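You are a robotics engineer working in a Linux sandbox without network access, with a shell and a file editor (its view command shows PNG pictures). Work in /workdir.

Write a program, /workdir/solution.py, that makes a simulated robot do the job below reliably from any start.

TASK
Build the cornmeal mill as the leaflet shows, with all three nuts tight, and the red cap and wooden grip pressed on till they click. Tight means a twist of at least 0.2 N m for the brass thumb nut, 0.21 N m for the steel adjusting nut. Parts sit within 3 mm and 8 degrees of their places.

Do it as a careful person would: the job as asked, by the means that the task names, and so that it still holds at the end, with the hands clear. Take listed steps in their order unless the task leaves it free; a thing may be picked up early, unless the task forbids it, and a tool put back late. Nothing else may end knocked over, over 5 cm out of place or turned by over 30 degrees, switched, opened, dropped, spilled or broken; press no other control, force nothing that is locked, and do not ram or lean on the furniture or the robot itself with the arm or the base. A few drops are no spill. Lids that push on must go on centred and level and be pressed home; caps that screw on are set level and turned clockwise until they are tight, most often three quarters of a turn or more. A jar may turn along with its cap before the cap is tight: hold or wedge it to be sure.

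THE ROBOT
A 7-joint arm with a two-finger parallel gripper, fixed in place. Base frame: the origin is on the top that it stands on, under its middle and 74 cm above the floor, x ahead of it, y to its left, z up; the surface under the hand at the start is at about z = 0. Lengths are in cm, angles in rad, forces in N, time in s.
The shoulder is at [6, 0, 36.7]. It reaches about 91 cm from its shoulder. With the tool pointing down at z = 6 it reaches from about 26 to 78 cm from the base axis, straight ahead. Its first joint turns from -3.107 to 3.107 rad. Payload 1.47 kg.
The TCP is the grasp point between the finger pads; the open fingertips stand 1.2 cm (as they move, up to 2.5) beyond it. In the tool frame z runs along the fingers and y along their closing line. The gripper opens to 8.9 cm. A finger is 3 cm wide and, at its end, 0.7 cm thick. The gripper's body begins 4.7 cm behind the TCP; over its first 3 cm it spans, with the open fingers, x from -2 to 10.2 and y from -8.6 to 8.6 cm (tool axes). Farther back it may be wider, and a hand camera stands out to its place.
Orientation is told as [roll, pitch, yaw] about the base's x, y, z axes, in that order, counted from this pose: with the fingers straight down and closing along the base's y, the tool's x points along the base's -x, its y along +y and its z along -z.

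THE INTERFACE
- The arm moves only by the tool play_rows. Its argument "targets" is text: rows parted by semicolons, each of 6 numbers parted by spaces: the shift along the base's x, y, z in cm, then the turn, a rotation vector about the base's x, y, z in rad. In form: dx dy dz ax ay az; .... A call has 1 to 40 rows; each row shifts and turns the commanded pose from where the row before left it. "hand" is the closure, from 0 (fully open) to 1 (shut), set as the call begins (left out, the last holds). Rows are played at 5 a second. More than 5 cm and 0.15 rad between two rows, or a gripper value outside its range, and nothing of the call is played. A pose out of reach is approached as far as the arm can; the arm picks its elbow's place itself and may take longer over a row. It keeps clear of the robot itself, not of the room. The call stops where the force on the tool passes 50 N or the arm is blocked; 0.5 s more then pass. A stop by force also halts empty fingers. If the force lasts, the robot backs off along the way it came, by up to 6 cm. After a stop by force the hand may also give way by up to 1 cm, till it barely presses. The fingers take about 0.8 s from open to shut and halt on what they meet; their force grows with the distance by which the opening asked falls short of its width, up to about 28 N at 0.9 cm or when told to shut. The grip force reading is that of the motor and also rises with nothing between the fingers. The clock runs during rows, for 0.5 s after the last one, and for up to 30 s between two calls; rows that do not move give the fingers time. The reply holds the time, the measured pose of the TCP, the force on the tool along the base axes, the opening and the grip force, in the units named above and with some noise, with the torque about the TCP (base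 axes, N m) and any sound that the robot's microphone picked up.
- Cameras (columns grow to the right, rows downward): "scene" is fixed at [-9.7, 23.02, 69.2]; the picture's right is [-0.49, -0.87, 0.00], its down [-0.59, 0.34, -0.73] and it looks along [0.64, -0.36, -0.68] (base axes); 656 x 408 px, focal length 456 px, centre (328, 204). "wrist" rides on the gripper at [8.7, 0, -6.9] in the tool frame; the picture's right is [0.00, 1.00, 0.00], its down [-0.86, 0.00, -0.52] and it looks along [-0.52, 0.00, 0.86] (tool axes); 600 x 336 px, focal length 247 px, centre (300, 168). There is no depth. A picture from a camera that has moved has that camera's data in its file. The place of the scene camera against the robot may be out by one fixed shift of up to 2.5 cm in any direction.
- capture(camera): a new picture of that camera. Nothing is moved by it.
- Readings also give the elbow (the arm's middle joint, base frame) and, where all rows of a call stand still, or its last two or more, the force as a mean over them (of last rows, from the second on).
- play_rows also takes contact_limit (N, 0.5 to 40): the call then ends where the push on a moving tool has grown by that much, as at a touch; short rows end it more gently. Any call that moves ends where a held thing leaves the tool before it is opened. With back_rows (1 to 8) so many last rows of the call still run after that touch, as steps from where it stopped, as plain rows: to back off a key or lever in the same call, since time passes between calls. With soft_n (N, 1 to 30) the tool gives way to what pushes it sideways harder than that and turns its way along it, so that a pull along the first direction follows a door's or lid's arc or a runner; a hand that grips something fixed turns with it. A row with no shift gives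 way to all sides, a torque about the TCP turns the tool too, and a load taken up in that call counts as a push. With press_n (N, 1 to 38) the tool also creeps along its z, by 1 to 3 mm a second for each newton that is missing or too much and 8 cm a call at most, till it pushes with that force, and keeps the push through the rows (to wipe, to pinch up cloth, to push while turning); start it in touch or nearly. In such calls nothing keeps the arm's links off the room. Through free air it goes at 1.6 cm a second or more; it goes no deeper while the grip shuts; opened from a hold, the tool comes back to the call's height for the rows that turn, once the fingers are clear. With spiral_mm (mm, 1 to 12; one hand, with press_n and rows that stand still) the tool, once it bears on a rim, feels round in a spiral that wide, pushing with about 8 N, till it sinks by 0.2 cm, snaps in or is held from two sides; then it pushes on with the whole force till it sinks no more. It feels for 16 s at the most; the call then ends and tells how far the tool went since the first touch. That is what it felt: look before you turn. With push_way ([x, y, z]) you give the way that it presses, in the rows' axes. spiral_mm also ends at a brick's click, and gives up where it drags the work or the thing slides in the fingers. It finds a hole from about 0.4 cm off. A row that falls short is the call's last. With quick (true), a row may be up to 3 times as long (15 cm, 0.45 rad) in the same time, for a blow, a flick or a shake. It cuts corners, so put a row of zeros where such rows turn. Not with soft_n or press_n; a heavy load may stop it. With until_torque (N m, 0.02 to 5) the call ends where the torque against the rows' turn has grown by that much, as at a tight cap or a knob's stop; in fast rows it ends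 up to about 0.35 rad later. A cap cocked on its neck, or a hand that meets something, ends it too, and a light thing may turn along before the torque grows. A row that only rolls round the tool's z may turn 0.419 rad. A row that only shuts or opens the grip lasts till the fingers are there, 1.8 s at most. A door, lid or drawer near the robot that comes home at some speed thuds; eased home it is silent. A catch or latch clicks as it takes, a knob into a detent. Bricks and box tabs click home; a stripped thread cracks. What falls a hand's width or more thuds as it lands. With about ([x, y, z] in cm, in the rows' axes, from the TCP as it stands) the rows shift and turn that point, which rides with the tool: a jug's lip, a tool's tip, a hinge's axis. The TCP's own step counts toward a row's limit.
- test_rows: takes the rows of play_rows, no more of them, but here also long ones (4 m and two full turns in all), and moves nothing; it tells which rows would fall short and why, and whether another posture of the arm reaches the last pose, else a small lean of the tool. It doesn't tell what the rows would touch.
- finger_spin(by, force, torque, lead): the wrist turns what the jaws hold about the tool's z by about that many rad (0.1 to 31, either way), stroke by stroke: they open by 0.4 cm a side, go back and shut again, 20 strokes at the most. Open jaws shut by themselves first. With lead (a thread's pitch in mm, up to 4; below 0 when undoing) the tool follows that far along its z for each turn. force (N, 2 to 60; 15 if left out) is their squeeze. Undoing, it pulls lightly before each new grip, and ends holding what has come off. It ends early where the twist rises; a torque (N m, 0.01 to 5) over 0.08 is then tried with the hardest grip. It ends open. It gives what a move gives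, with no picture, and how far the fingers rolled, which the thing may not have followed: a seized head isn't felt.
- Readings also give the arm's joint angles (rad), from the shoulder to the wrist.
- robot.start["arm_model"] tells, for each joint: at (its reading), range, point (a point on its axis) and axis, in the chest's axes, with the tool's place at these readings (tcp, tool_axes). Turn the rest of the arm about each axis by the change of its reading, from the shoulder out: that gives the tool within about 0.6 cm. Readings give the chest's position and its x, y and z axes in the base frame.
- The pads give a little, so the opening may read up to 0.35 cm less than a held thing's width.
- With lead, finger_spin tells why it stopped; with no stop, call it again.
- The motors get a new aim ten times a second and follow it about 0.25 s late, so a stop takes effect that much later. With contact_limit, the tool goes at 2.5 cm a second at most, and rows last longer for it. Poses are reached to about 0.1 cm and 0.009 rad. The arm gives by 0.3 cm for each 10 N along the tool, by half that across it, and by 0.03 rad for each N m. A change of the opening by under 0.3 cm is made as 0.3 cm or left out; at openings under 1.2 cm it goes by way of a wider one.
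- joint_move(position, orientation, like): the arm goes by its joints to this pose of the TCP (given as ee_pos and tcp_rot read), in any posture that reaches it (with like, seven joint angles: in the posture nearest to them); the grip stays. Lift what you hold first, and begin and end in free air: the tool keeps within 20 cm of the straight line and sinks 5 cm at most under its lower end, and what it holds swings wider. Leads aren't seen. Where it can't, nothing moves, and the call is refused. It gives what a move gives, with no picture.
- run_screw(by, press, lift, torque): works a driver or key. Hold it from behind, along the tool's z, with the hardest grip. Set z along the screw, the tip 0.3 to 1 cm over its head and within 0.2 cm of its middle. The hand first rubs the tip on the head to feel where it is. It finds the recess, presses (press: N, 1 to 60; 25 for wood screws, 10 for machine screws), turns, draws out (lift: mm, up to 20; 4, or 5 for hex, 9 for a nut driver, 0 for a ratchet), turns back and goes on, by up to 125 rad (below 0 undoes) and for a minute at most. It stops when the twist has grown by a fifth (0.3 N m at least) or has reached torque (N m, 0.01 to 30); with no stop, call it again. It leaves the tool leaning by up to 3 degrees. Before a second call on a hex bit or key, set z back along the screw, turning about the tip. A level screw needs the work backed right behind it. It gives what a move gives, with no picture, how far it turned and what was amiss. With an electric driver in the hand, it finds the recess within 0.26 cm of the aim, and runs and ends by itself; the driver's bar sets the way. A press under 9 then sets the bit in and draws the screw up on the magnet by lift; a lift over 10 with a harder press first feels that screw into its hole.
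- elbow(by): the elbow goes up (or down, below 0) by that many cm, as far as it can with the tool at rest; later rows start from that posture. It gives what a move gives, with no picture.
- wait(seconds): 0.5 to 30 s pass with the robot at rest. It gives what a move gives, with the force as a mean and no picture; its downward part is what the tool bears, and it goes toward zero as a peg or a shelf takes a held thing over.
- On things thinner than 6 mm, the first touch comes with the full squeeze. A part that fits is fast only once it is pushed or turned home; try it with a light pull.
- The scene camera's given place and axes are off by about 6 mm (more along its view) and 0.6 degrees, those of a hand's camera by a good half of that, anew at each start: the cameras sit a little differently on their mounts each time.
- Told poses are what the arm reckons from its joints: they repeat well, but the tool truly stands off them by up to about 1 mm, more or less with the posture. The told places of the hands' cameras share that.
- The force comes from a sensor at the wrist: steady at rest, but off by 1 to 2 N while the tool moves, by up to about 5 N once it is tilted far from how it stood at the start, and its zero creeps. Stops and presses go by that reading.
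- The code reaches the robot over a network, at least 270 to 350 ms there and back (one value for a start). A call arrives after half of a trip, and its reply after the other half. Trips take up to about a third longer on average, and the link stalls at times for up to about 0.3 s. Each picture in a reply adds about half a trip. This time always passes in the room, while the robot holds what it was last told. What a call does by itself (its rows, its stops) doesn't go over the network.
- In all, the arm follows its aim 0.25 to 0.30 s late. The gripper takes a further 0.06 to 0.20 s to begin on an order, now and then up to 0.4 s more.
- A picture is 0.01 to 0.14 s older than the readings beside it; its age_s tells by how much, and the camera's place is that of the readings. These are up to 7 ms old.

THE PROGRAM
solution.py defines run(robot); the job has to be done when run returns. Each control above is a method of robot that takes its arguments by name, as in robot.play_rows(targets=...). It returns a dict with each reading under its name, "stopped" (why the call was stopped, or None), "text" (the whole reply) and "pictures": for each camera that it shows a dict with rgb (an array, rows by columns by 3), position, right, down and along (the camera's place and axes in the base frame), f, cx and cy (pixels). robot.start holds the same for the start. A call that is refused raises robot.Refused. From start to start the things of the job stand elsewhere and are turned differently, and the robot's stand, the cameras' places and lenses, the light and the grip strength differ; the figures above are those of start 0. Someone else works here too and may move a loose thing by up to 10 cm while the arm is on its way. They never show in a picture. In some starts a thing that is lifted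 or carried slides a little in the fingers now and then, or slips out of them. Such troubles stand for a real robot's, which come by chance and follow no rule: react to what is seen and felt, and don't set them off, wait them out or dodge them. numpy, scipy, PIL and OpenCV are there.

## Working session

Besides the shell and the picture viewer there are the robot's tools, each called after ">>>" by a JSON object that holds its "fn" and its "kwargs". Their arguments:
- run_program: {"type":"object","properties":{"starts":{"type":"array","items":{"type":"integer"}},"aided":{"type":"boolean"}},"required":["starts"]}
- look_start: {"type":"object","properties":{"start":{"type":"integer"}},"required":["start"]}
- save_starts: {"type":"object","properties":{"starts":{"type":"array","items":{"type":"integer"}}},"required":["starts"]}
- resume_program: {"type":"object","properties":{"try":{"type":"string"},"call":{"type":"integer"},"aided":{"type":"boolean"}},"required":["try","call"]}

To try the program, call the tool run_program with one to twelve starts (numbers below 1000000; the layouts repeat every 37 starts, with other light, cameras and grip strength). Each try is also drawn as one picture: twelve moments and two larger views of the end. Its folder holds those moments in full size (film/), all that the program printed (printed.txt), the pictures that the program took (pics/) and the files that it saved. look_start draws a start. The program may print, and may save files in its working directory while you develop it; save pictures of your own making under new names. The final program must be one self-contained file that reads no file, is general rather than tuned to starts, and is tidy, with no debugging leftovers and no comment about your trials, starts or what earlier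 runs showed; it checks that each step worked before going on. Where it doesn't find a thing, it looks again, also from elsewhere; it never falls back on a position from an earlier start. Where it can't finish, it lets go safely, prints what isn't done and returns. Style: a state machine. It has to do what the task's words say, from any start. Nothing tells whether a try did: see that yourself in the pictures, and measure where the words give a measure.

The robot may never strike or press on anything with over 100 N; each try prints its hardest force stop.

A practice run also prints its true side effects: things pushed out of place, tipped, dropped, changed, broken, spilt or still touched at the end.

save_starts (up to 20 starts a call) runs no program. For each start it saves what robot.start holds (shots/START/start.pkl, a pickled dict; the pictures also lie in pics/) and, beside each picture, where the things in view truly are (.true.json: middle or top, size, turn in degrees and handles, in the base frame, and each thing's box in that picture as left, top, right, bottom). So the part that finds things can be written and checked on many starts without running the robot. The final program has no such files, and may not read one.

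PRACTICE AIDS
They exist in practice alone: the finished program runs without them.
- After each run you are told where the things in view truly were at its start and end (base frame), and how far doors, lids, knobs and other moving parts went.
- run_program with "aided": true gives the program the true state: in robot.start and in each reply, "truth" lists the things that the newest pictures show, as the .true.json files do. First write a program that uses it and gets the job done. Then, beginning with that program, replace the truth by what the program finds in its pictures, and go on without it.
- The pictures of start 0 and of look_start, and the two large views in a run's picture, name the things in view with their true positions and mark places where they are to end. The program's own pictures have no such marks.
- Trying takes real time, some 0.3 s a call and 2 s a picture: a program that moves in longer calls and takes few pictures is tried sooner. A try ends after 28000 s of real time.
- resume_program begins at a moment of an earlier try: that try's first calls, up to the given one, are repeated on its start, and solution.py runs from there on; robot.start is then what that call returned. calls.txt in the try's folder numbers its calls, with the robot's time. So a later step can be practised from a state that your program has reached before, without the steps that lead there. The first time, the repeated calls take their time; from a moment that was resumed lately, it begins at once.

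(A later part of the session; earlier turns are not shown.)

```bash
cd /workdir && cat src/d_*.py src/e_*.py
```

```text
# ---------------------------------------------------------------- seeing

# colour name: (hue from, hue to in degrees, least saturation, most saturation, most brightness)
COLOURS = {
    "dark": (0, 360, 0.0, 0.42, 0.62), "grey": (0, 360, 0.0, 0.24, 1.0), "pale": (0, 360, 0.0, 0.36, 1.0),
    "lemon": (40, 80, 0.14, 0.62, 1.0), "wood": (12, 50, 0.2, 0.75, 1.0), "brass": (33, 64, 0.3, 1.0, 1.0),
    "bronze": (8, 50, 0.4, 1.0, 1.0), "green": (85, 185, 0.15, 1.0, 1.0), "red": (335, 375, 0.35, 1.0, 1.0),
}


def sample(image, uv, method=cv2.INTER_LINEAR):
    """The image's values at pixel places of any shape (..., 2)."""
    flat = (uv.reshape(-1, 2) - 0.5).astype(np.float32)
    padded = np.concatenate([flat, np.zeros((-len(flat) % 512, 2), np.float32)]).reshape(-1, 512, 2)
    values = cv2.remap(image, padded, None, method, borderMode=cv2.BORDER_REPLICATE)
    return values.reshape(-1, *image.shape[2:])[:len(flat)].reshape(*uv.shape[:-1], *image.shape[2:])


class View:
    """A wrist picture with the place that it was taken from."""

    def __init__(self, picture, opening, correction):
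        axes = Rotation.from_matrix(np.array([picture[key] for key in ("right", "down", "along")], float).T)
        self.told = pose(picture["position"], axes.as_matrix())
        self.tool = self.told @ inv(CAMERA_MOUNT)
        self.focal, self.centre = picture["f"], np.array([picture["cx"], picture["cy"]])
        self.lens = np.array([[self.focal, 0, picture["cx"]], [0, self.focal, picture["cy"]], [0, 0, 1.0]])
        self.correct(correction)
        self.image = cv2.GaussianBlur(np.asarray(picture["rgb"], np.float32), (0, 0), 0.6)
        self.size = np.array(self.image.shape[1::-1])
        self.opening = round(opening, 1)
        self.exact_opening = opening
        self.screens = [(pads(self.opening), self.tool), (hand(self.opening), self.tool)]
        self.cache = {}

    def correct(self, correction):
        """Takes the camera to stand off its told place by `correction`."""
        self.camera = self.told @ correction
        self.back = inv(self.camera)

    def pixels(self, in_camera):
        return in_camera[..., :2] / np.maximum(in_camera[..., 2:], 0.5) * self.focal + self.centre

    def project(self, points, shift=(0, 0, 0)):
        """The pixels of points (n x 3) that are shifted by `shift`; those behind the camera come out mirrored."""
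        matrix = self.lens @ self.back[:3]
        matrix[:, 3] += matrix[:, :3] @ shift
        return cv2.perspectiveTransform(points[None], matrix)[0]

    def shows(self, points, screens=()):
        """Which of the points are in the picture and not hidden."""
        shown = self.inside(self.project(points)) & (apply(self.back, points)[:, 2] > 2)
        shown[shown] = ~self.screened(points[shown], screens)
        return shown

    def inside(self, uv, margin=3):
        return np.all((uv > margin) & (uv < self.size - margin), axis=-1)

    def scale(self, point):
        """Pixels to the centimetre at a point."""
        return self.focal / max(1.0, apply(self.back, point)[2])

    def screened(self, points, things=()):
        """Which points the hand or one of the things hides."""
        result = np.zeros(len(points), bool)
        if not len(points):
            return result
        for grow, screens in ((0.12, self.screens), (0.0, [(thing.kind.shape, thing.frame) for thing in things])):
            for shape, frame in screens:
                back = inv(frame)
                result |= shape.hides(apply(back, points), apply(back, self.camera[:3, 3]), grow - 0.03)
        return result

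    def colour(self, name):
        """Per pixel: 1 for the colour, 0 for another, and 0.5 on the hand."""
        if name not in self.cache:
            hue, saturation, value = cv2.split(cv2.cvtColor(self.image / 255, cv2.COLOR_RGB2HSV))
            first, last, least, most, brightest = COLOURS[name]
            mask = (((hue - first) % 360 <= last - first) & (saturation >= least) & (saturation <= most)
                    & (value <= brightest)).astype(np.float32)
            mask[self.hand_mask()] = 0.5
            mask[[0, -1]] = mask[:, [0, -1]] = 0.5
            self.cache[name] = mask
        return self.cache[name]

    def hand_mask(self):
        if "hand" not in self.cache:
            mask = np.zeros(self.image.shape[:2], np.uint8)
            for shape, frame in self.screens:
                for solid in shape.solids:
                    points = apply(self.back @ frame, solid.skin(1.0))
                    if np.sum(points[:, 2] > 2) > 2:
                        outline = cv2.convexHull(self.pixels(points[points[:, 2] > 2]).astype(np.int32))
                        cv2.fillConvexPoly(mask, outline, 1)
            self.cache["hand"] = cv2.dilate(mask, np.ones((7, 7), np.uint8)) > 0
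        return self.cache["hand"]

    def directions(self, blur):
        """Per pixel: the doubled angle of the edge direction as a vector, of length near 1 on a clear edge."""
        if blur not in self.cache:
            du, dv = (cv2.Sobel(self.image, cv2.CV_32F, *order, scale=1 / 8) for order in ((1, 0), (0, 1)))
            uu, vv, uv = (cv2.GaussianBlur(np.sum(a * b, 2), (0, 0), blur) for a, b in ((du, du), (dv, dv), (du, dv)))
            floor = (1.5 + 0.022 * cv2.GaussianBlur(self.image.mean(2), (0, 0), 2)) ** 2
            field = np.dstack([vv - uu, -2 * uv]) / (uu + vv + floor)[..., None]
            field[self.hand_mask()] = 0
            field[[0, -1]] = field[:, [0, -1]] = 0
            self.cache[blur] = field
        return self.cache[blur]

    def edge_support(self, uv, along, blur):
        """How well the picture's edges agree with edges through `uv` in the directions `along`: -1 to 1."""
        field = sample(self.directions(blur), uv)
        du, dv = along[..., 0], along[..., 1]
        return (field[..., 0] * (du * du - dv * dv) + field[..., 1] * 2 * du * dv) / (du * du + dv * dv + 1e-12)

    def nearest_edges(self, uv, normals, radius):
        """For each place: how far along its normal the best edge lies, and how clear it is (0 to 1)."""
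        steps = np.arange(-radius - 1, radius + 1.01, 0.5)
        across = np.c_[-normals[:, 1], normals[:, 0]]
        places = uv[:, None] + steps[None, :, None] * normals[:, None]
        profile = sum(sample(self.image, places + k * across[:, None], cv2.INTER_CUBIC) for k in (-1, 0, 1)) / 3
        slope = np.linalg.norm(profile[:, 2:] - profile[:, :-2], axis=2)
        steps, inner = steps[2:-2], slope[:, 1:-1]
        merit = np.where((inner >= slope[:, :-2]) & (inner >= slope[:, 2:]),
                         inner * np.exp(-(steps / radius) ** 2), 0)
        rows, best = np.arange(len(uv)), merit.argmax(1)
        before, peak, after = slope[rows, best], slope[rows, best + 1], slope[rows, best + 2]
        offset = steps[best] + np.clip(0.25 * (before - after) / np.minimum(before - 2 * peak + after, -1e-6), -0.3, 0.3)
        clear = np.clip(peak / (6 + 0.1 * profile.mean((1, 2))), 0, 1)
        return offset, np.where(merit.max(1) > 0, clear, 0)


class Sighting:
    """A shape looked for in a view. `place` gives its pose in the camera's frame from the unknowns of a fit."""

    def __init__(self, view, shape, place, screens=(), bare=False):
        self.view, self.shape, self.place, self.screens, self.bare = view, shape, place, screens, bare

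    def select(self, unknowns):
        """Chooses the edge points that show, and returns their pixels and directions."""
        view, in_camera = self.view, self.place(unknowns)
        step = max(self.shape.step, 1.5 * apply(in_camera, self.shape.middle)[2] / view.focal)
        points, tangents = self.shape.edges(inv(in_camera)[:3, 3], step)
        uv = view.pixels(apply(in_camera, points))
        along = view.pixels(apply(in_camera, points + 0.01 * tangents)) - uv
        shown = view.inside(uv) & (apply(in_camera, points)[:, 2] > 2)
        if not self.bare:
            shown[shown] = ~view.screened(apply(view.camera @ in_camera, points[shown]), self.screens)
        self.points, self.share = points[shown], float(shown.mean())
        return uv[shown], along[shown] / (np.linalg.norm(along[shown], axis=1)[:, None] + 1e-12)


def fit(sightings, spread, radii, start=None):
    """Finds the unknowns (about zero, within `spread`) that lay the shapes' edges on the pictures' edges.
    Each round looks for the edges within the next of the `radii` (pixels)."""
    spread = np.asarray(spread, float)
    unknowns = np.zeros(len(spread)) if start is None else np.array(start, float)
    for radius in radii:
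        errors, slopes, weights = [], [], []
        for sighting in sightings:
            uv, along = sighting.select(unknowns)
            if len(uv) < 6:
                continue
            normals = np.c_[along[:, 1], -along[:, 0]]
            offset, clear = sighting.view.nearest_edges(uv, normals, radius)
            moved = [sighting.view.pixels(apply(sighting.place(unknowns + 1e-4 * nudge), sighting.points))
                     for nudge in np.eye(len(spread))]
            slopes.append(np.stack([np.sum((m - uv) * normals, 1) for m in moved], 1) * 1e4)
            errors.append(-offset)
            weights.append(clear ** 2)
        if not errors:
            break
        errors, slopes, weights = np.concatenate(errors), np.vstack(slopes), np.concatenate(weights)
        prior, change = 2.0 / spread ** 2, np.zeros(len(spread))
        for _ in range(8):
            robust = weights / (1 + ((errors + slopes @ change) / max(0.5, radius / 4)) ** 2)
            change = -np.linalg.solve(slopes.T @ (slopes * robust[:, None]) + np.diag(prior),
                                      slopes.T @ (robust * errors) + prior * unknowns)
        unknowns += change
    return unknowns


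def agreement(sightings, unknowns):
    """How well the fitted edges are borne out (up to 1), and the largest share of a shape's edges that shows."""
    support = [np.zeros(4)]
    for sighting in sightings:
        uv, along = sighting.select(unknowns)
        if len(uv):
            support.append(sighting.view.edge_support(uv, along, 0.6))
    return float(np.concatenate(support).mean()), max(sighting.share for sighting in sightings)


def locate(kind, guess, views, screens=(), shift=0.5, turn=0.1, rise=1e-4, lean=1e-5, radii=(5, 3, 2, 1.5)):
    """Fits a thing's pose near a guess. Returns the pose, the agreement and the share of it that shows."""
    sightings = [Sighting(view, kind.shape, lambda u, back=view.back: back @ nudged(guess, u), screens)
                 for view in views]
    unknowns = fit(sightings, (shift, shift, rise, lean, lean, turn if kind.period else 1e-5), radii)
    return (nudged(guess, unknowns), *agreement(sightings, unknowns))


def colour_share(kind, frame, views, screens=()):
    """The share of a thing's visible probes that has its colour."""
    probes, hits = apply(frame, kind.probes + [0, 0, 0.05]), [np.full(1, 0.5)]
    for view in views:
        uv = view.project(probes)[view.shows(probes, screens)]
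        if len(uv):
            hits.append(sample(view.colour(kind.colour), uv))
    return float(np.concatenate(hits).mean())


def merits(kind, view, places, yaws):
    """How much the view suggests the kind standing at each of the places (n x 3), for each of the yaws."""
    result = np.zeros((len(yaws), len(places)), np.float32)
    middles = apply(view.back, places + kind.shape.middle * UP)
    seen = np.flatnonzero(view.inside(view.pixels(middles), -30) & (middles[:, 2] > 5))
    places, blur = places.astype(np.float32), 1.0 if kind.grid < 0.35 else 2.0 if kind.grid < 0.9 else 3.5
    result[:, seen] = -0.25
    for row, yaw in zip(result, yaws):
        axes, index, spots = rot((0, 0, yaw)), seen, places[seen]
        misses, support = np.zeros((2, len(seen)), np.float32)
        for count, probe in enumerate(kind.probes @ axes.T, 1):
            if len(index):
                misses += 1 - sample(view.colour(kind.colour), view.project(spots, probe), cv2.INTER_NEAREST)
            if len(index) and count > 0.5 * len(kind.probes):
                keep = np.flatnonzero(misses <= 0.5 * len(kind.probes))
                index, spots, misses, support = index[keep], spots[keep], misses[keep], support[keep]
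        for count, (point, tangent) in enumerate(zip(*(part @ axes.T for part in kind.outline)), 1):
            if len(index):
                uv = view.project(spots, point)
                support += view.edge_support(uv, view.project(spots, point + 0.1 * tangent) - uv, blur)
            if len(index) and count % 8 == 0:
                keep = np.flatnonzero(support > 0.1 * count)
                index, spots, misses, support = index[keep], spots[keep], misses[keep], support[keep]
        row[index] = support / len(kind.outline[0]) - 0.3 * misses / len(kind.probes)
    return result


def proposals(kind, views, places, count):
    """The poses among the places at which the views together suggest the kind most, best first."""
    reach = np.linalg.norm(kind.outline[0][:, :2], axis=1).max()
    turns = 1 if kind.period < 1.1 else int(kind.period * reach / (1.6 * kind.grid)) + 1
    yaws = np.arange(turns) * kind.period / turns
    most, total, votes = np.zeros((3, turns, len(places)), np.float32)
    for view in views:
        merit = merits(kind, view, places, yaws)
        most, total, votes = np.maximum(most, merit), total + merit, votes + (merit != 0)
    merit = (most + total / (1 + votes)).ravel()
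    hopeful, best = np.flatnonzero(merit > 0.15), []
    for k in hopeful[np.argsort(-merit[hopeful])[:60 * count]]:
        yaw, place = yaws[k // len(places)], places[k % len(places)]
        if len(best) < count and all(norm(place - frame[:3, 3]) > 3 * kind.grid + 0.3
                                     or abs(wrap(yaw - yaw_of(frame), kind.period or 1)) > 0.4 for frame in best):
            best.append(upright(*place, yaw))
    return best


def best_views(kind, frame, views, screens, count):
    """The views that show most of a thing."""
    points = apply(frame, kind.outline[0][:12])
    ranked = sorted(((view.shows(points, screens).sum() * view.scale(frame[:3, 3]), view) for view in views),
                    key=lambda entry: -entry[0])
    return [view for value, view in ranked[:count] if value > 0]


def calibrate(base, views):
    """Fits the base's pose and the camera's true place on the hand to views from all sides."""
    def correction(u):
        return pose(u[6:9], rot(u[9:12]))

    sightings = [Sighting(view, BASE.shape, lambda u, told=view.told: inv(told @ correction(u)) @ nudged(base, u))
                 for view in views]
    spread = (1, 1, 0.03, 3e-4, 3e-4, 0.05, 0.4, 0.4, 0.6, 0.01, 0.01, 0.01)
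    unknowns = fit(sightings, spread, (7, 5, 3, 2))
    sightings += [Sighting(view, finger_edges(view.exact_opening), lambda u: inv(CAMERA_MOUNT @ correction(u)),
                           bare=True) for view in views]
    unknowns = fit(sightings, spread, (3, 2, 1.5, 1.5), unknowns)
    return nudged(base, unknowns), correction(unknowns), agreement(sightings[:len(views)], unknowns)[0]


def measure_hold(thing, grasp, before, after, screens):
    """A thing's pose in the tool's frame, from a view before the fingers closed on it and one after. In closing
    they draw it into their middle, and turn the box's flat sides parallel to them."""
    def held(u):
        frame, middle = inv(after.tool) @ nudged(thing.frame, u), grasp.frame[:3, 3]
        place = apply(frame, middle) * (1, 0, 1)
        return pose(place) @ inv(grasp.frame) if thing.kind is BOX else shifted(frame, place - apply(frame, middle))

    sightings = [Sighting(before, thing.kind.shape, lambda u: before.back @ nudged(thing.frame, u), screens),
                 Sighting(after, thing.kind.shape, lambda u: after.back @ after.tool @ held(u), screens)]
    unknowns = fit(sightings, (0.2, 0.2, 0.03, 1e-5, 1e-5, 0.05 if thing.kind.period else 1e-5), (4, 2.5, 1.5, 1.5))
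    print('measure', unknowns[[0, 1, 2, 5]], agreement(sightings[1:], unknowns))  #D
    return held(0 * unknowns)


def track_hold(kind, held, view):
    """The held thing's pose in the tool's frame, allowing for a slip between the pads."""
    pivot, mount = pose((0, 0, fingertip(view.opening) - 0.7)), view.back @ view.tool

    def slipped(u):
        return nudged(pivot, u) @ inv(pivot) @ held

    sightings = [Sighting(view, kind.shape, lambda u: mount @ slipped(u))]
    unknowns = fit(sightings, (0.3, 0.02, 0.3, 0.01, 0.1, 0.01), (8, 5, 3, 2, 1.5))
    print('track', unknowns, agreement(sightings, unknowns), agreement(sightings, 0 * unknowns))  #D
    return held


# ---------------------------------------------------------------- what stands where

def gap(shape, frame, other, other_frame, cap=3.0):
    """About how far two shapes are apart, up to `cap`."""
    relative = inv(other_frame) @ frame
    apart = norm(apply(relative, shape.middle) - other.middle) - shape.radius - other.radius
    if apart > cap:
        return cap
    near = other.distance(apply(relative, shape.skin), cap)
    return near if near < -0.3 else min(near, shape.distance(apply(inv(relative), other.skin), cap))


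class World:
    """The things found so far."""

    def __init__(self):
        self.things = []

    def all(self, *kinds):
        return [thing for thing in self.things if thing.kind in kinds]

    def first(self, kind):
        return next(iter(self.all(kind)), None)

    def screens(self, *but):
        """The things that can hide others."""
        return [thing for thing in self.things if thing not in but and thing.kind not in TRAYS]

    def floor(self, points):
        """The height of the table, or of a tray's floor, under the points."""
        points = np.atleast_2d(points)
        heights = np.zeros(len(points))
        for thing in self.all(*TRAYS):
            local = apply(inv(thing.frame), np.c_[points[:, :2], heights])
            heights[np.all(np.abs(local[:, :2]) < thing.kind.shape.high[:2], axis=1)] = TRAY_FLOOR
        return heights

    def places(self, grid, near=None, within=None):
        """A grid of places where things can stand: round a point, or all over the arm's reach."""
        centre, radius = (ARM_AXIS, 94.0) if near is None else (near, within)
        steps = np.arange(-radius, radius + 1e-6, grid)
        points = np.stack(np.meshgrid(centre[0] + steps, centre[1] + steps, [0.0]), -1).reshape(-1, 3)
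        points = points[(np.linalg.norm(points[:, :2] - centre[:2], axis=1) <= radius) & (points[:, 0] > 0)]
        for thing in self.all(BASE, LEAFLET):
            local, shape = apply(inv(thing.frame), points)[:, :2], thing.kind.shape
            points = points[np.any((local < shape.low[:2]) | (local > shape.high[:2]), axis=1)]
        points[:, 2] = self.floor(points)
        return points

    def rate(self, kind, guess, views, but=()):
        """Fits a thing near a guess. Returns how sure that is (up to 1) and its pose."""
        screens = self.screens(*but)
        views = best_views(kind, guess, views, screens, 5)
        if not views:
            return 0.0, guess
        widest = min(9.0, max(4.0, 2 * kind.grid * views[0].scale(guess[:3, 3])))
        radii = np.geomspace(widest, 1.5, 4 + (widest > 5)).round(1)
        frame, agreed, share = locate(kind, guess, views, screens, shift=2 * kind.grid, turn=0.2, radii=radii)
        colour = colour_share(kind, frame, views, screens)
        return agreed * min(1.0, 0.3 + share) * (0.35 + 0.65 * colour), frame

    def search(self, kinds, views, near=None, within=None):
        """Adds those of the kinds (one entry for each thing wanted) that the views show; returns the new things."""
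        rated = []
        for kind in dict.fromkeys(kinds):
            places = self.places(kind.grid, near, within)
            if kind in (BASE, LEAFLET, *TRAYS):
                places[:, 2] = 0
            rated += [(*self.rate(kind, guess, views), kind)
                      for guess in proposals(kind, views, places, 3 + kinds.count(kind))]
        wanted, found = list(kinds), []
        for sureness, frame, kind in sorted(rated, key=lambda entry: -entry[0]):
            free = kind in TRAYS and all(norm(frame[:3, 3] - other.position) > 22 for other in self.all(*TRAYS))
            free = free or kind not in TRAYS and all(
                gap(kind.shape, frame, other.kind.shape, other.frame) > -0.15 for other in self.screens())
            DEBUG.append((kind.name, round(sureness, 2), frame[:2, 3].round(1).tolist(), round(math.degrees(yaw_of(frame))), free and kind in wanted))  #D
            if sureness > SURE and kind in wanted and free:
                wanted.remove(kind)
                found.append(Thing(kind, frame))
                self.things.append(found[-1])
        return found


DEBUG = []  #D
SURE = 0.3
TRAYS = (GREY_TRAY, YELLOW_TRAY)
PARTS = [BOX, LOWER, BEARING, UPPER, HOUSING, THUMB_NUT, THUMB_NUT, HOPPER, CRANK, SPACER, STEEL_NUT, GRIP, CAP]
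```

```bash
cd /workdir && cat src/f_*.py src/g_*.py
```

```text
# ---------------------------------------------------------------- the arm

DOWNWARD = np.diag([-1.0, 1.0, -1.0])
TOOL_GIVE = np.diag([0.015, 0.015, 0.03])
JOINT_GIVE = np.diag(0.01 / np.array([1500, 1500, 1000, 1000, 1000, 800, 800]))
EASY = np.array([PI, PI, 0, PI, 0, PI, 2.2])


class Setback(Exception):
    """A step did not go as meant."""


def hand_axes(yaw, tilt=0.0, roll=0.0):
    """The tool's axes. At yaw 0 the camera is on the -x side; a positive tilt raises it over the fingers."""
    return rot((0, 0, yaw)) @ rot((0, tilt, 0)) @ rot((roll, 0, 0)) @ DOWNWARD


def bearing(point):
    return math.atan2(point[1] - ARM_AXIS[1], point[0] - ARM_AXIS[0])


class Kinematics:
    """The arm's joints, from the model that the robot tells."""

    def __init__(self, start):
        model, chest = start["arm_model"], np.array(start["chest position"])
        self.rest, self.limits = np.array(model["at"]), np.array(model["range"]).T
        self.points, self.axes = np.array(model["point"]) + chest, np.array(model["axis"], float)
        self.axes /= np.linalg.norm(self.axes, axis=1)[:, None]
        self.tool = pose(model["tcp"] + chest, Rotation.from_matrix(np.array(model["tool_axes"]).T).as_matrix())

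    def forward(self, joints):
        """The tool's pose, and a point on each joint's axis with its direction."""
        turn, shift, points, axes = np.eye(3), np.zeros(3), np.empty((7, 3)), np.empty((7, 3))
        for k, change in enumerate(joints - self.rest):
            points[k], axes[k] = turn @ self.points[k] + shift, turn @ self.axes[k]
            turn = turn @ rot(self.axes[k] * change)
            shift = points[k] - turn @ self.points[k]
        return pose(shift, turn) @ self.tool, points, axes

    def solve(self, target, seed=None):
        """Joint angles for a pose, well inside their ranges and with the elbow upright; None if there are none."""
        heading = bearing(target[:3, 3] - 24 * target[:3, 2])
        if seed is None:
            seed = (heading, 0.3, 0, 1.4, 0, 0.9, wrap(heading - math.atan2(-target[0, 1], target[1, 1]) - PI))
        joints = np.array(seed, float)
        for _ in range(40):
            tool, points, axes = self.forward(joints)
            error = np.r_[(target[:3, 3] - tool[:3, 3]) / 30, rotvec(target[:3, :3] @ tool[:3, :3].T)]
            slopes = np.vstack([np.cross(axes, tool[:3, 3] - points).T / 30, axes.T])
            pull = (np.clip(joints, -EASY, EASY) - joints) * (0, 0, 0.3, 0.6, 0.15, 0, 0.6)
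            damping = np.eye(6) * (1e-5 + 0.05 * error @ error)
            change = pull + slopes.T @ np.linalg.solve(slopes @ slopes.T + damping, error - slopes @ pull)
            if np.abs(change).max() < 4e-3 and np.abs(error).max() < 1e-3:
                break
            joints += change * min(1.0, 0.5 / np.abs(change).max())
            joints[:6] = np.clip(joints[:6], self.limits[0, :6] + 0.08, self.limits[1, :6] - 0.08)
            joints[6] = wrap(joints[6])
        return joints if np.abs(error).max() < 2e-3 and joints[3] > 0.55 and abs(joints[6]) < 2.8 else None

    def give(self, joints):
        """The matrix that tells how far a force moves the fingertips: a push from below also moves them outward."""
        tool, points, axes = self.forward(joints)
        levers = np.cross(axes, apply(tool, (0, 0, 2)) - points)
        return levers.T @ JOINT_GIVE @ levers + tool[:3, :3] @ TOOL_GIVE @ tool[:3, :3].T

    def links(self, joints):
        """The tool's pose, and the middles of balls of 5 cm radius that cover the forearm and the wrist."""
        tool, points, axes = self.forward(joints)
        forearm = points[5] - np.arange(0, 36, 3.0)[:, None] * axes[4]
        wrist = tool[:3, 3] - np.array([[21.0], [24.0], [27.0]]) * tool[:3, 2]
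        return tool, np.vstack([forearm, wrist, (points[5] + wrist[1]) / 2])


class Arm:
    """The robot's controls, in terms of poses. `aim` is the commanded pose, about which the tool wanders a little."""

    def __init__(self, robot):
        self.robot, self.reading, self.kinematics = robot, robot.start, Kinematics(robot.start)
        self.aim, self.correction = self.tool, np.eye(4)

    @property
    def tool(self):
        return pose(self.reading["ee_pos"], hand_axes(*self.reading["tcp_rot"][::-1]))

    @property
    def joints(self):
        return np.array(self.reading["joint angles"])

    @property
    def opening(self):
        return self.reading["opening"]

    @property
    def force(self):
        return np.array(self.reading["wrist_force"])

    def play(self, rows, **options):
        """Plays up to 40 rows that lie on one line; tells why they were stopped, if they were."""
        text = ";".join(" ".join(f"{value:.5f}" for value in row) for row in rows)
        self.reading = self.robot.play_rows(targets=text, **options)
        whole, tool, stopped = np.sum(rows, 0), self.tool, self.reading["stopped"]
        if stopped:
            weights = whole * (1, 1, 1, 100, 100, 100)
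            whole *= change_to(self.aim, tool) @ weights / max(1e-9, whole @ weights)
        self.aim = nudged(self.aim, whole)
        slack = change_to(self.aim, tool)
        if "now the measured one" in self.reading["text"] or norm(slack[:3]) > 2.5 or norm(slack[3:]) > 0.1:
            self.aim = tool
        elif "press_n" in options:
            self.aim = shifted(tool, -self.kinematics.give(self.joints) @ self.force)
        return stopped

    def line(self, target, step=2.0, turn=0.12, **options):
        whole = change_to(self.aim, target)
        count = min(40, max(1, math.ceil(max(norm(whole[:3]) / step, norm(whole[3:]) / turn))))
        return self.play([whole / count] * count, **options)

    def shift(self, shift, step=2.0, **options):
        return self.line(shifted(self.aim, shift), step, **options)

    def bear(self, place, force, **options):
        """Pushes straight down with a force on what the tool touches, keeping it on the upright line through `place`."""
        aim = np.r_[place[:2], self.tool[2, 3]] - force * self.kinematics.give(self.joints)[:, 2]
        return self.line(pose(aim, self.aim[:3, :3]), 0.08, **options)

    def turn(self, angle, step=0.4, sink=0.0, **options):
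        """Turns the tool about the upright through it, counter-clockwise, as it sinks by `sink`."""
        count = min(40, max(1, math.ceil(abs(angle) / step)))
        return self.play([np.array([0, 0, -sink, 0, 0, angle]) / count] * count, **options)

    def swing(self, target, joints):
        angles = Rotation.from_matrix(target[:3, :3] @ DOWNWARD).as_euler("xyz")
        try:
            self.reading = self.robot.joint_move(position=target[:3, 3].tolist(), orientation=angles.tolist(),
                                                 like=joints.tolist())
        except self.robot.Refused as refusal:
            raise Setback(f"a move was refused ({refusal})") from refusal
        self.aim = self.tool if self.reading["stopped"] else target
        return self.reading["stopped"]

    def grip(self, opening):
        self.play([np.zeros(6)] * 4, hand=float(np.clip(1 - opening / WIDEST, 0, 1)))

    def rest(self, seconds=0.5):
        self.reading = self.robot.wait(seconds=seconds)

    def look(self):
        self.rest()
        return View(self.robot.capture(camera="wrist")["pictures"]["wrist"], self.opening, self.correction)


class Pilot:
    """Keeps the arm clear of things. `load` is the held thing's shape with its pose in the tool's frame."""

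    def __init__(self, arm, kinematics, world):
        self.arm, self.kinematics, self.world = arm, kinematics, world

    def obstacles(self, but=()):
        found = [(thing.kind.shape, thing.frame) for thing in self.world.things if thing not in but]
        return found + [(STAND, np.eye(4))] + [(WALL, thing.frame) for thing in self.world.all(LEAFLET)]

    @staticmethod
    def room(bodies, obstacles, cap=3.0, table=True):
        """The least gap, up to `cap`, between the bodies and the obstacles or the table."""
        for shape, frame in bodies:
            if table:
                cap = min(cap, float((shape.skin @ frame[2, :3]).min() + frame[2, 3]))
            for other, other_frame in obstacles:
                cap = gap(shape, frame, other, other_frame, cap)
                if cap < 0:
                    return cap
        return cap

    def arm_room(self, joints, obstacles, cap=3.0):
        balls = self.kinematics.links(joints)[1]
        return min(shape.distance(apply(inv(frame), balls), cap + 5) for shape, frame in obstacles
                   if shape is not STAND) - 5 if len(obstacles) > 1 else cap

    def room_at(self, joints, opening, load, obstacles, cap=3.0, tool=None):
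        tool = self.kinematics.forward(joints)[0] if tool is None else tool
        bodies = [(pads(opening), tool), (hand(opening), tool)] + ([(load[0], tool @ load[1])] if load else [])
        return min(self.room(bodies, obstacles, cap), self.arm_room(joints, obstacles, cap))

    def route(self, start, goal, opening, load=None, but=()):
        """Postures that lead clear of all things from one posture to another, as low as can be; or None."""
        obstacles, forward = self.obstacles(but), self.kinematics.forward
        ends = [self.room_at(joints, opening, load, obstacles) for joints in (start, goal)]

        def clear(first, second, margin, straight=False):
            tool, shift = forward(first)[0], forward(second)[0][:3, 3] - forward(first)[0][:3, 3]
            count = int(max(norm(shift) / 1.5, np.abs(second - first).max() / 0.07)) + 2
            return all(self.room_at(first + share * (second - first), opening, load, obstacles, margin + 0.1,
                                    shifted(tool, share * shift) if straight else None) > margin
                       for share in np.arange(1, count + 1) * 0.618 % 1)

        def raised(joints, height):
            tool = forward(joints)[0]
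            if height < tool[2, 3] + 1:
                return joints
            return self.kinematics.solve(shifted(tool, (height - tool[2, 3]) * UP), joints)

        lowest = min(forward(joints)[0][2, 3] for joints in (start, goal))
        for height in lowest + np.arange(0, 40, 3.0):
            first, second = raised(start, height), raised(goal, height)
            if (first is not None and second is not None and clear(first, second, 2.0)
                    and (first is start or clear(start, first, min(0.6, ends[0] - 0.2), True))
                    and (second is goal or clear(second, goal, min(0.6, ends[1] - 0.2), True))):
                return first, second
        return None

    def travel(self, target, load=None, but=(), joints=None):
        """Takes the tool to a pose: straight up, across by the joints and straight down."""
        arm, forward = self.arm, self.kinematics.forward
        start, goal = arm.joints, self.kinematics.solve(target) if joints is None else joints
        found = None if goal is None else self.route(start, goal, round(arm.opening, 1), load, but)
        if found is None:
            raise Setback("there is no clear way")
        first, second = found
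        stopped = first is not start and arm.line(forward(first)[0], 3.0)
        legs = math.ceil(max(abs(second[0] - first[0]) / 1.2, np.abs(second - first).max() / 3.2, 0.1))
        for leg in range(1, legs + 1):
            between = first + (second - first) * leg / legs
            stopped = stopped or arm.swing(forward(between)[0], between)
        stopped = stopped or (second is not goal and arm.line(target, 3.0))
        if stopped:
            raise Setback(f"the arm was stopped on its way ({stopped})")

    def viewpoint(self, point, distance, twist=0.0, tilt=0.5, roll=0.0, aside=0.0, above=0.0):
        """A pose, with its posture, from which the camera looks at a point; or None if it is not free."""
        axes = hand_axes(bearing(point) + PI + twist, tilt, roll)
        mount = axes @ CAMERA_MOUNT[:3]
        target = pose(point - mount @ [aside, -above, distance, 1], axes)
        joints = self.kinematics.solve(target)
        if joints is None or self.room_at(joints, WIDEST, None, self.obstacles()) < 2.5:
            return None
        return target, joints


# ---------------------------------------------------------------- how things are held

TURNS = 24


class Grasp:
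    """The tool's pose in a thing's frame. The hand comes and goes along `way`; `loose` is the opening for that."""

    def __init__(self, frame, width, cost, way=UP, slack=1.4):
        self.frame, self.width, self.cost, self.way = frame, width, cost, np.asarray(way, float)
        self.loose = round(min(WIDEST, width + slack), 1)


def side_grasps(width, low, tilts, loss=0.4, at=(0, 0), turns=range(TURNS), most=PAD_HALF, slack=1.4):
    """Rings of grasps on an upright wall, one ring for each tilt, the best first. The pads reach down to the
    height `low`; tilted, they hold nearer to their lowest corner, so as to lose at most `loss` of the wall."""
    rings = []
    for rank, tilt in enumerate(tilts):
        inset = min(most, loss / max(abs(math.sin(tilt)), 1e-6))
        touch = np.array([(inset - PAD_HALF) * math.copysign(1, tilt), 0, fingertip(width)])
        spot = np.array([*at, low + inset * abs(math.sin(tilt))])
        axes = {turn: hand_axes(2 * PI * turn / TURNS, tilt) for turn in turns}
        rings.append({turn: Grasp(pose(spot - axes[turn] @ touch, axes[turn]), width, 0.25 * rank, UP, slack)
                      for turn in turns})
    return rings


def rim_grasps():
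    """Grasps on the hopper's sloping wall, with one finger inside it."""
    slope, rings = math.atan2(4.71 - 2.14, 4.2 - 0.88), []
    for side in (-1, 1):
        axes = hand_axes(0, 0, -side * slope)
        frame = pose(np.array([0, side * 4.52, 4.2]) + axes[:, 2] * (1.7 - fingertip(0.4)), axes)
        ring = {turn: upright(yaw=2 * PI * turn / TURNS) @ frame for turn in range(TURNS)}
        rings.append({turn: Grasp(tool, 0.4, 0.0, -tool[:3, 2], 1.8) for turn, tool in ring.items()})
    return rings


ANY_TILT = (0.0, 0.25, -0.25, 0.5, -0.45, 0.7, -0.6)
STEEP = (0.6, 0.55, 0.65, 0.5, 0.7)
ACROSS_CRANK = [turn for turn in range(TURNS) if turn % 12 in (11, 0, 1)]
GRASPS = {
    BOX: side_grasps(1.6, 0.75, ANY_TILT[:4], 1.5, (0, -6.05), (6, 18)),
    DOWEL: side_grasps(1.0, 1.05, (-0.4, -0.45), 1.0, most=2.2, slack=0.9),
    LOWER: side_grasps(5.74, 0.3, STEEP, slack=1.0),
    BEARING: side_grasps(2.12, 0.13, STEEP, 0.22),
    UPPER: side_grasps(2.28, 5.3, (0.0, 0.5, 0.6), 1.0),
    HOUSING: side_grasps(5.18, 4.3, STEEP),
    THUMB_NUT: side_grasps(2.42, 0.45, ANY_TILT[:1]),
    HOPPER: rim_grasps(),
    CRANK: side_grasps(3.4, 0.15, ANY_TILT, 0.3, turns=ACROSS_CRANK),
    SPACER: side_grasps(2.9, 0.13, ANY_TILT, 0.22),
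    STEEL_NUT: side_grasps(3.04, 0.3, ANY_TILT[:1]),
    GRIP: side_grasps(2.94, 2.4, ANY_TILT, 1.0),
    CAP: side_grasps(1.74, 0.35, ANY_TILT),
}
SHIFTING_GRASPS = {
    BOX: side_grasps(6.5, 1.0, ANY_TILT, 0.8, turns=(6, 18)),
    LOWER: side_grasps(5.74, 0.3, ANY_TILT),
    BEARING: side_grasps(2.12, 0.13, ANY_TILT, 0.22),
    UPPER: side_grasps(2.28, 5.3, ANY_TILT, 1.0),
    HOUSING: side_grasps(5.18, 4.3, ANY_TILT + (0.85,)),
    THUMB_NUT: side_grasps(2.42, 0.3, ANY_TILT),
    CRANK: side_grasps(0.79, 1.5, ANY_TILT, 0.6, (CRANK_PIN_X, 0)),
    STEEL_NUT: side_grasps(3.04, 0.2, ANY_TILT),
}


class Step:
    """One part of the leaflet: its seat on the base, and the heights of its foot at which it meets a guide on its
    way down. It may be let go `short` above its seat, and `finish` names the state that makes it fast. Where it
    sits on a part that has play, `rider` is that part with the seat on it."""

    def __init__(self, kind, seat, gates, finish="check", short=0.0, rider=None):
        self.kind, self.seat, self.gates = kind, seat, gates
        self.finish, self.short, self.rider = finish, short, rider


LOWER_TOP = DECK + 1.77
UPPER_FOOT = LOWER_TOP + 0.88
UPPER_TOP, SHOULDER, HOUSING_TOP = UPPER_FOOT + 8.61, UPPER_FOOT + 7.34, DECK + 5.78
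DOWEL_FOOT = 4.68
STEPS = (
    [Step(BOX, upright(0, SLOT_MOUTH + 4.2, APRON), (), "push")]
    + [Step(DOWEL, upright(x, 0, DOWEL_FOOT), (DECK,), short=0.65) for x in (-DOWEL_X, DOWEL_X)]
    + [Step(LOWER, upright(0, 0, DECK), (SPINDLE_TOP, DOWEL_FOOT + 3), short=0.4),
       Step(BEARING, upright(0, 0, LOWER_TOP), (SPINDLE_TOP,)),
       Step(UPPER, upright(0, 0, UPPER_FOOT), (SPINDLE_TOP,)),
       Step(HOUSING, upright(0, 0, DECK), (SPINDLE_TOP, UPPER_FOOT + 1.57, STUD_TOP))]
    + [Step(THUMB_NUT, upright(x, 0, DECK + 0.62), (STUD_TOP,), "screw") for x in (-STUD_X, STUD_X)]
    + [Step(HOPPER, upright(0, 0, HOUSING_TOP - 0.88), (SPINDLE_TOP, HOUSING_TOP), rider=(HOUSING, upright())),
       Step(CRANK, upright(0, 0, SHOULDER), (SPINDLE_TOP, UPPER_TOP), rider=(UPPER, upright())),
       Step(SPACER, upright(0, 0, UPPER_TOP), (SPINDLE_TOP,)),
       Step(STEEL_NUT, upright(0, 0, UPPER_TOP + 0.85), (SPINDLE_TOP,), "screw"),
       Step(GRIP, upright(CRANK_PIN_X, 0, SHOULDER + 1.2), (SHOULDER + 3.5,), "press",
            rider=(CRANK, upright(CRANK_PIN_X))),
       Step(CAP, upright(0, 0, SPINDLE_TOP - 0.8), (SPINDLE_TOP,), "press")])


def box_poses(depth):
    """The box's poses on the base as it goes in nose first, clear of a tray's rim, and is set level."""
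    mouth = pose((0, SLOT_MOUTH, APRON + 0.36), rot((-0.06, 0, 0)))
    return [mouth @ upright(0, -5.3), mouth @ upright(0, 0.4), upright(0, SLOT_MOUTH - 4.15 + depth, APRON + 0.08)]


class Plan:
    """A grasp, and the poses through which the held thing goes to where it is let go. From there a nut can be
    turned clockwise by `stroke`."""

    def __init__(self, grasp, poses, parking=False, stroke=0.0):
        self.grasp, self.poses, self.parking, self.stroke = grasp, poses, parking, stroke


class Planner:
    """Chooses grasps that the arm reaches, clear of everything, both where a thing is and where it goes."""

    def __init__(self, pilot):
        self.pilot, self.world, self.kinematics = pilot, pilot.world, pilot.kinematics

    def strain(self, tool, openings, obstacles, rise=6.0):
        """How awkward a pose of the tool is, and the rise from it; infinite if it can't be taken."""
        joints = self.kinematics.solve(tool)
        if joints is None or self.kinematics.solve(shifted(tool, rise * UP), joints) is None:
            return math.inf
        room = min(1.0, self.pilot.arm_room(joints, obstacles) - 0.5)
        for opening in openings:
            if room > 0.2:
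                room = self.pilot.room([(hand(opening), tool), (pads(opening), shifted(tool, UP))], obstacles, room)
        if room > 0.2:
            walls = [(shape, frame) for shape, frame in obstacles if frame[2, 3] < 3 and shape is not BASE.shape]
            room = self.pilot.room([(pads(max(openings)), tool)], walls, room, table=False)
        if room <= 0.2:
            return math.inf
        return (1.5 * (1 - room) + 0.4 * max(0, abs(joints[6]) - 1.8) + max(0, 0.8 - joints[3])
                + max(0, joints[3] - 2.8) + max(0, abs(joints[4]) - 1.0))

    def pick_strain(self, kind, frame, grasp, but):
        obstacles = self.pilot.obstacles(but)
        own = [] if kind is HOPPER else [(kind.shape, frame)]
        return self.strain(frame @ grasp.frame, (grasp.loose,), obstacles + own)

    def put_strain(self, kind, poses, grasp, but):
        obstacles, total = self.pilot.obstacles(but), 0.0
        for frame in poses[::-1]:
            openings = (round(grasp.width, 1), grasp.loose) if frame is poses[-1] else (round(grasp.width, 1),)
            total = max(total, self.strain(frame @ grasp.frame, openings, obstacles, 3.0))
            if total == math.inf:
                break
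        return total

    def best(self, kind, frame, rings, poses, period, but, but_at_goal=None):
        """The cheapest grasp that takes a thing from `frame` through the poses, which may be turned by any multiple
        of `period`. Returns the cost and the plan."""
        def wrist(tool):
            return abs(wrap(bearing(tool[:3, 3]) - math.atan2(-tool[0, 1], tool[1, 1]) - PI))

        def turned(change):
            return [each @ upright(yaw=2 * PI * change / TURNS) for each in poses]

        stride, options, known = max(1, round(period * TURNS / (2 * PI))), [], {}
        for number, ring in enumerate(rings):
            for turn, grasp in ring.items():
                for change in range(0, TURNS, stride):
                    twists = wrist(frame @ grasp.frame), wrist(turned(change)[-1] @ grasp.frame)
                    options.append((grasp.cost + 0.05 * sum(twists), number, turn, change))
        least, plan = math.inf, None
        for cost, number, turn, change in sorted(options):
            if cost >= least - 0.1:
                break
            grasp, start, goal = rings[number][turn], ("pick", number, turn), ("put", number, (turn + change) % TURNS)
            if start not in known:
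                known[start] = self.pick_strain(kind, frame, grasp, but)
            if cost + known[start] < least and goal not in known:
                known[goal] = self.put_strain(kind, turned(change), grasp, but_at_goal or but)
            if cost + known[start] + known.get(goal, math.inf) < least:
                least, plan = cost + known[start] + known[goal], Plan(grasp, turned(change))
        return least, plan

    def to_seat(self, thing, frame, step):
        """The plan that takes a thing from `frame` to the step's seat, or None."""
        base = self.world.first(BASE).frame
        if step.kind is BOX:
            routes = [[base @ each for each in box_poses(depth)] for depth in (6.5, 5.6, 4.7)]
            routes = [poses for poses in routes if self.box_fits(thing, poses)]
        else:
            heights = step.gates[0] + 0.5 - step.seat[2, 3], step.short
            routes = [[shifted(base @ step.seat, height * UP) for height in heights]]
        if step.finish == "screw":
            return self.to_thread(thing, frame, routes[0])
        plans = (self.best(step.kind, frame, GRASPS[step.kind], poses, step.kind.period, (thing,))[1]
                 for poses in routes)
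        return next(filter(None, plans), None)

    def to_thread(self, nut, frame, poses):
        """The plan that sets a nut on its thread where the hand has the longest clockwise stroke before it."""
        ring, obstacles = GRASPS[nut.kind][0], self.pilot.obstacles((nut,))
        free = [all(self.strain(each @ grasp.frame, (grasp.loose,), obstacles, 3.0) < math.inf for each in poses)
                for grasp in ring.values()]
        lengths = [next((n for n in range(13) if not free[(turn - n) % TURNS]), 13) for turn in ring]
        strains = [self.pick_strain(nut.kind, frame, grasp, (nut,)) for grasp in ring.values()]
        start, turn = int(np.argmax(lengths)), int(np.argmin(strains))
        if lengths[start] < 3 or strains[turn] == math.inf:
            return None
        turned = upright(yaw=2 * PI * (start - turn) / TURNS)
        return Plan(ring[turn], [each @ turned for each in poses], stroke=2 * PI * (lengths[start] - 1) / TURNS)

    def presser(self, thing, top):
        """The handiest pose of the shut fingers on the point `top` of a thing, or None. They lean, and bear on it
        near their edge, only where the hand has no room otherwise."""
        obstacles, heading = self.pilot.obstacles((thing,)), yaw_of(self.world.first(BASE).frame)
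        least, chosen = math.inf, None
        for tilt, offset in ((0.0, 0.0), (0.12, 0.9), (0.12, 1.2), (0.18, 1.2), (0.25, 1.2), (-0.35, -1.2)):
            for turn in range(TURNS):
                if 2 * abs(tilt) < least:
                    axes = hand_axes(heading + 2 * PI * turn / TURNS, tilt)
                    tool = pose(top - axes @ (offset, 0, fingertip(0)), axes)
                    cost = 2 * abs(tilt) + self.strain(tool, (0.0,), obstacles, 3.0)
                    if cost < least:
                        least, chosen = cost, tool
        return chosen

    def box_fits(self, box, poses):
        others = self.pilot.obstacles((box, self.world.first(BASE)))
        return all(self.pilot.room([(BOX.shape, frame)], others, table=False) > 0.05 for frame in poses)

    def free_spots(self, thing):
        """Poses on the trays where a thing has room, the roomiest and handiest first."""
        others, kind, spots = self.pilot.obstacles((thing,)), thing.kind, []
        yaws = np.arange(0, kind.period, PI / 4) if kind.period > 1.1 else [yaw_of(thing.frame)]
        for tray_ in self.world.all(*TRAYS):
            for x in (-8, -4, 0, 4, 8):
                for y in (-10, -5, 0, 5, 10):
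                    for yaw in yaws:
                        middle = apply(tray_.frame, (x, y, TRAY_FLOOR))
                        frame = upright(*middle, yaw) @ upright(*-kind.shape.middle[:2])
                        room = self.pilot.room([(kind.shape, frame)], others, 4.0, table=False)
                        if room > 1.0:
                            spots.append((abs(norm(middle - ARM_AXIS) - 48) / 10 - room / 2, len(spots), frame))
        return [frame for _, _, frame in sorted(spots)]

    def parking(self, thing, step):
        """The plan that sets a thing down where it can be taken to its seat from, or None."""
        rings = SHIFTING_GRASPS.get(thing.kind, []) + GRASPS[thing.kind]
        rings = [{turn: grasp for turn, grasp in ring.items()
                  if self.pick_strain(thing.kind, thing.frame, grasp, (thing,)) < math.inf} for ring in rings]
        for spot in self.free_spots(thing)[:60]:
            plan = self.best(thing.kind, thing.frame, rings, [spot], thing.kind.period, (thing,))[1]
            if plan and self.to_seat(thing, plan.poses[-1], step):
                return Plan(plan.grasp, plan.poses, parking=True)
        return None
```

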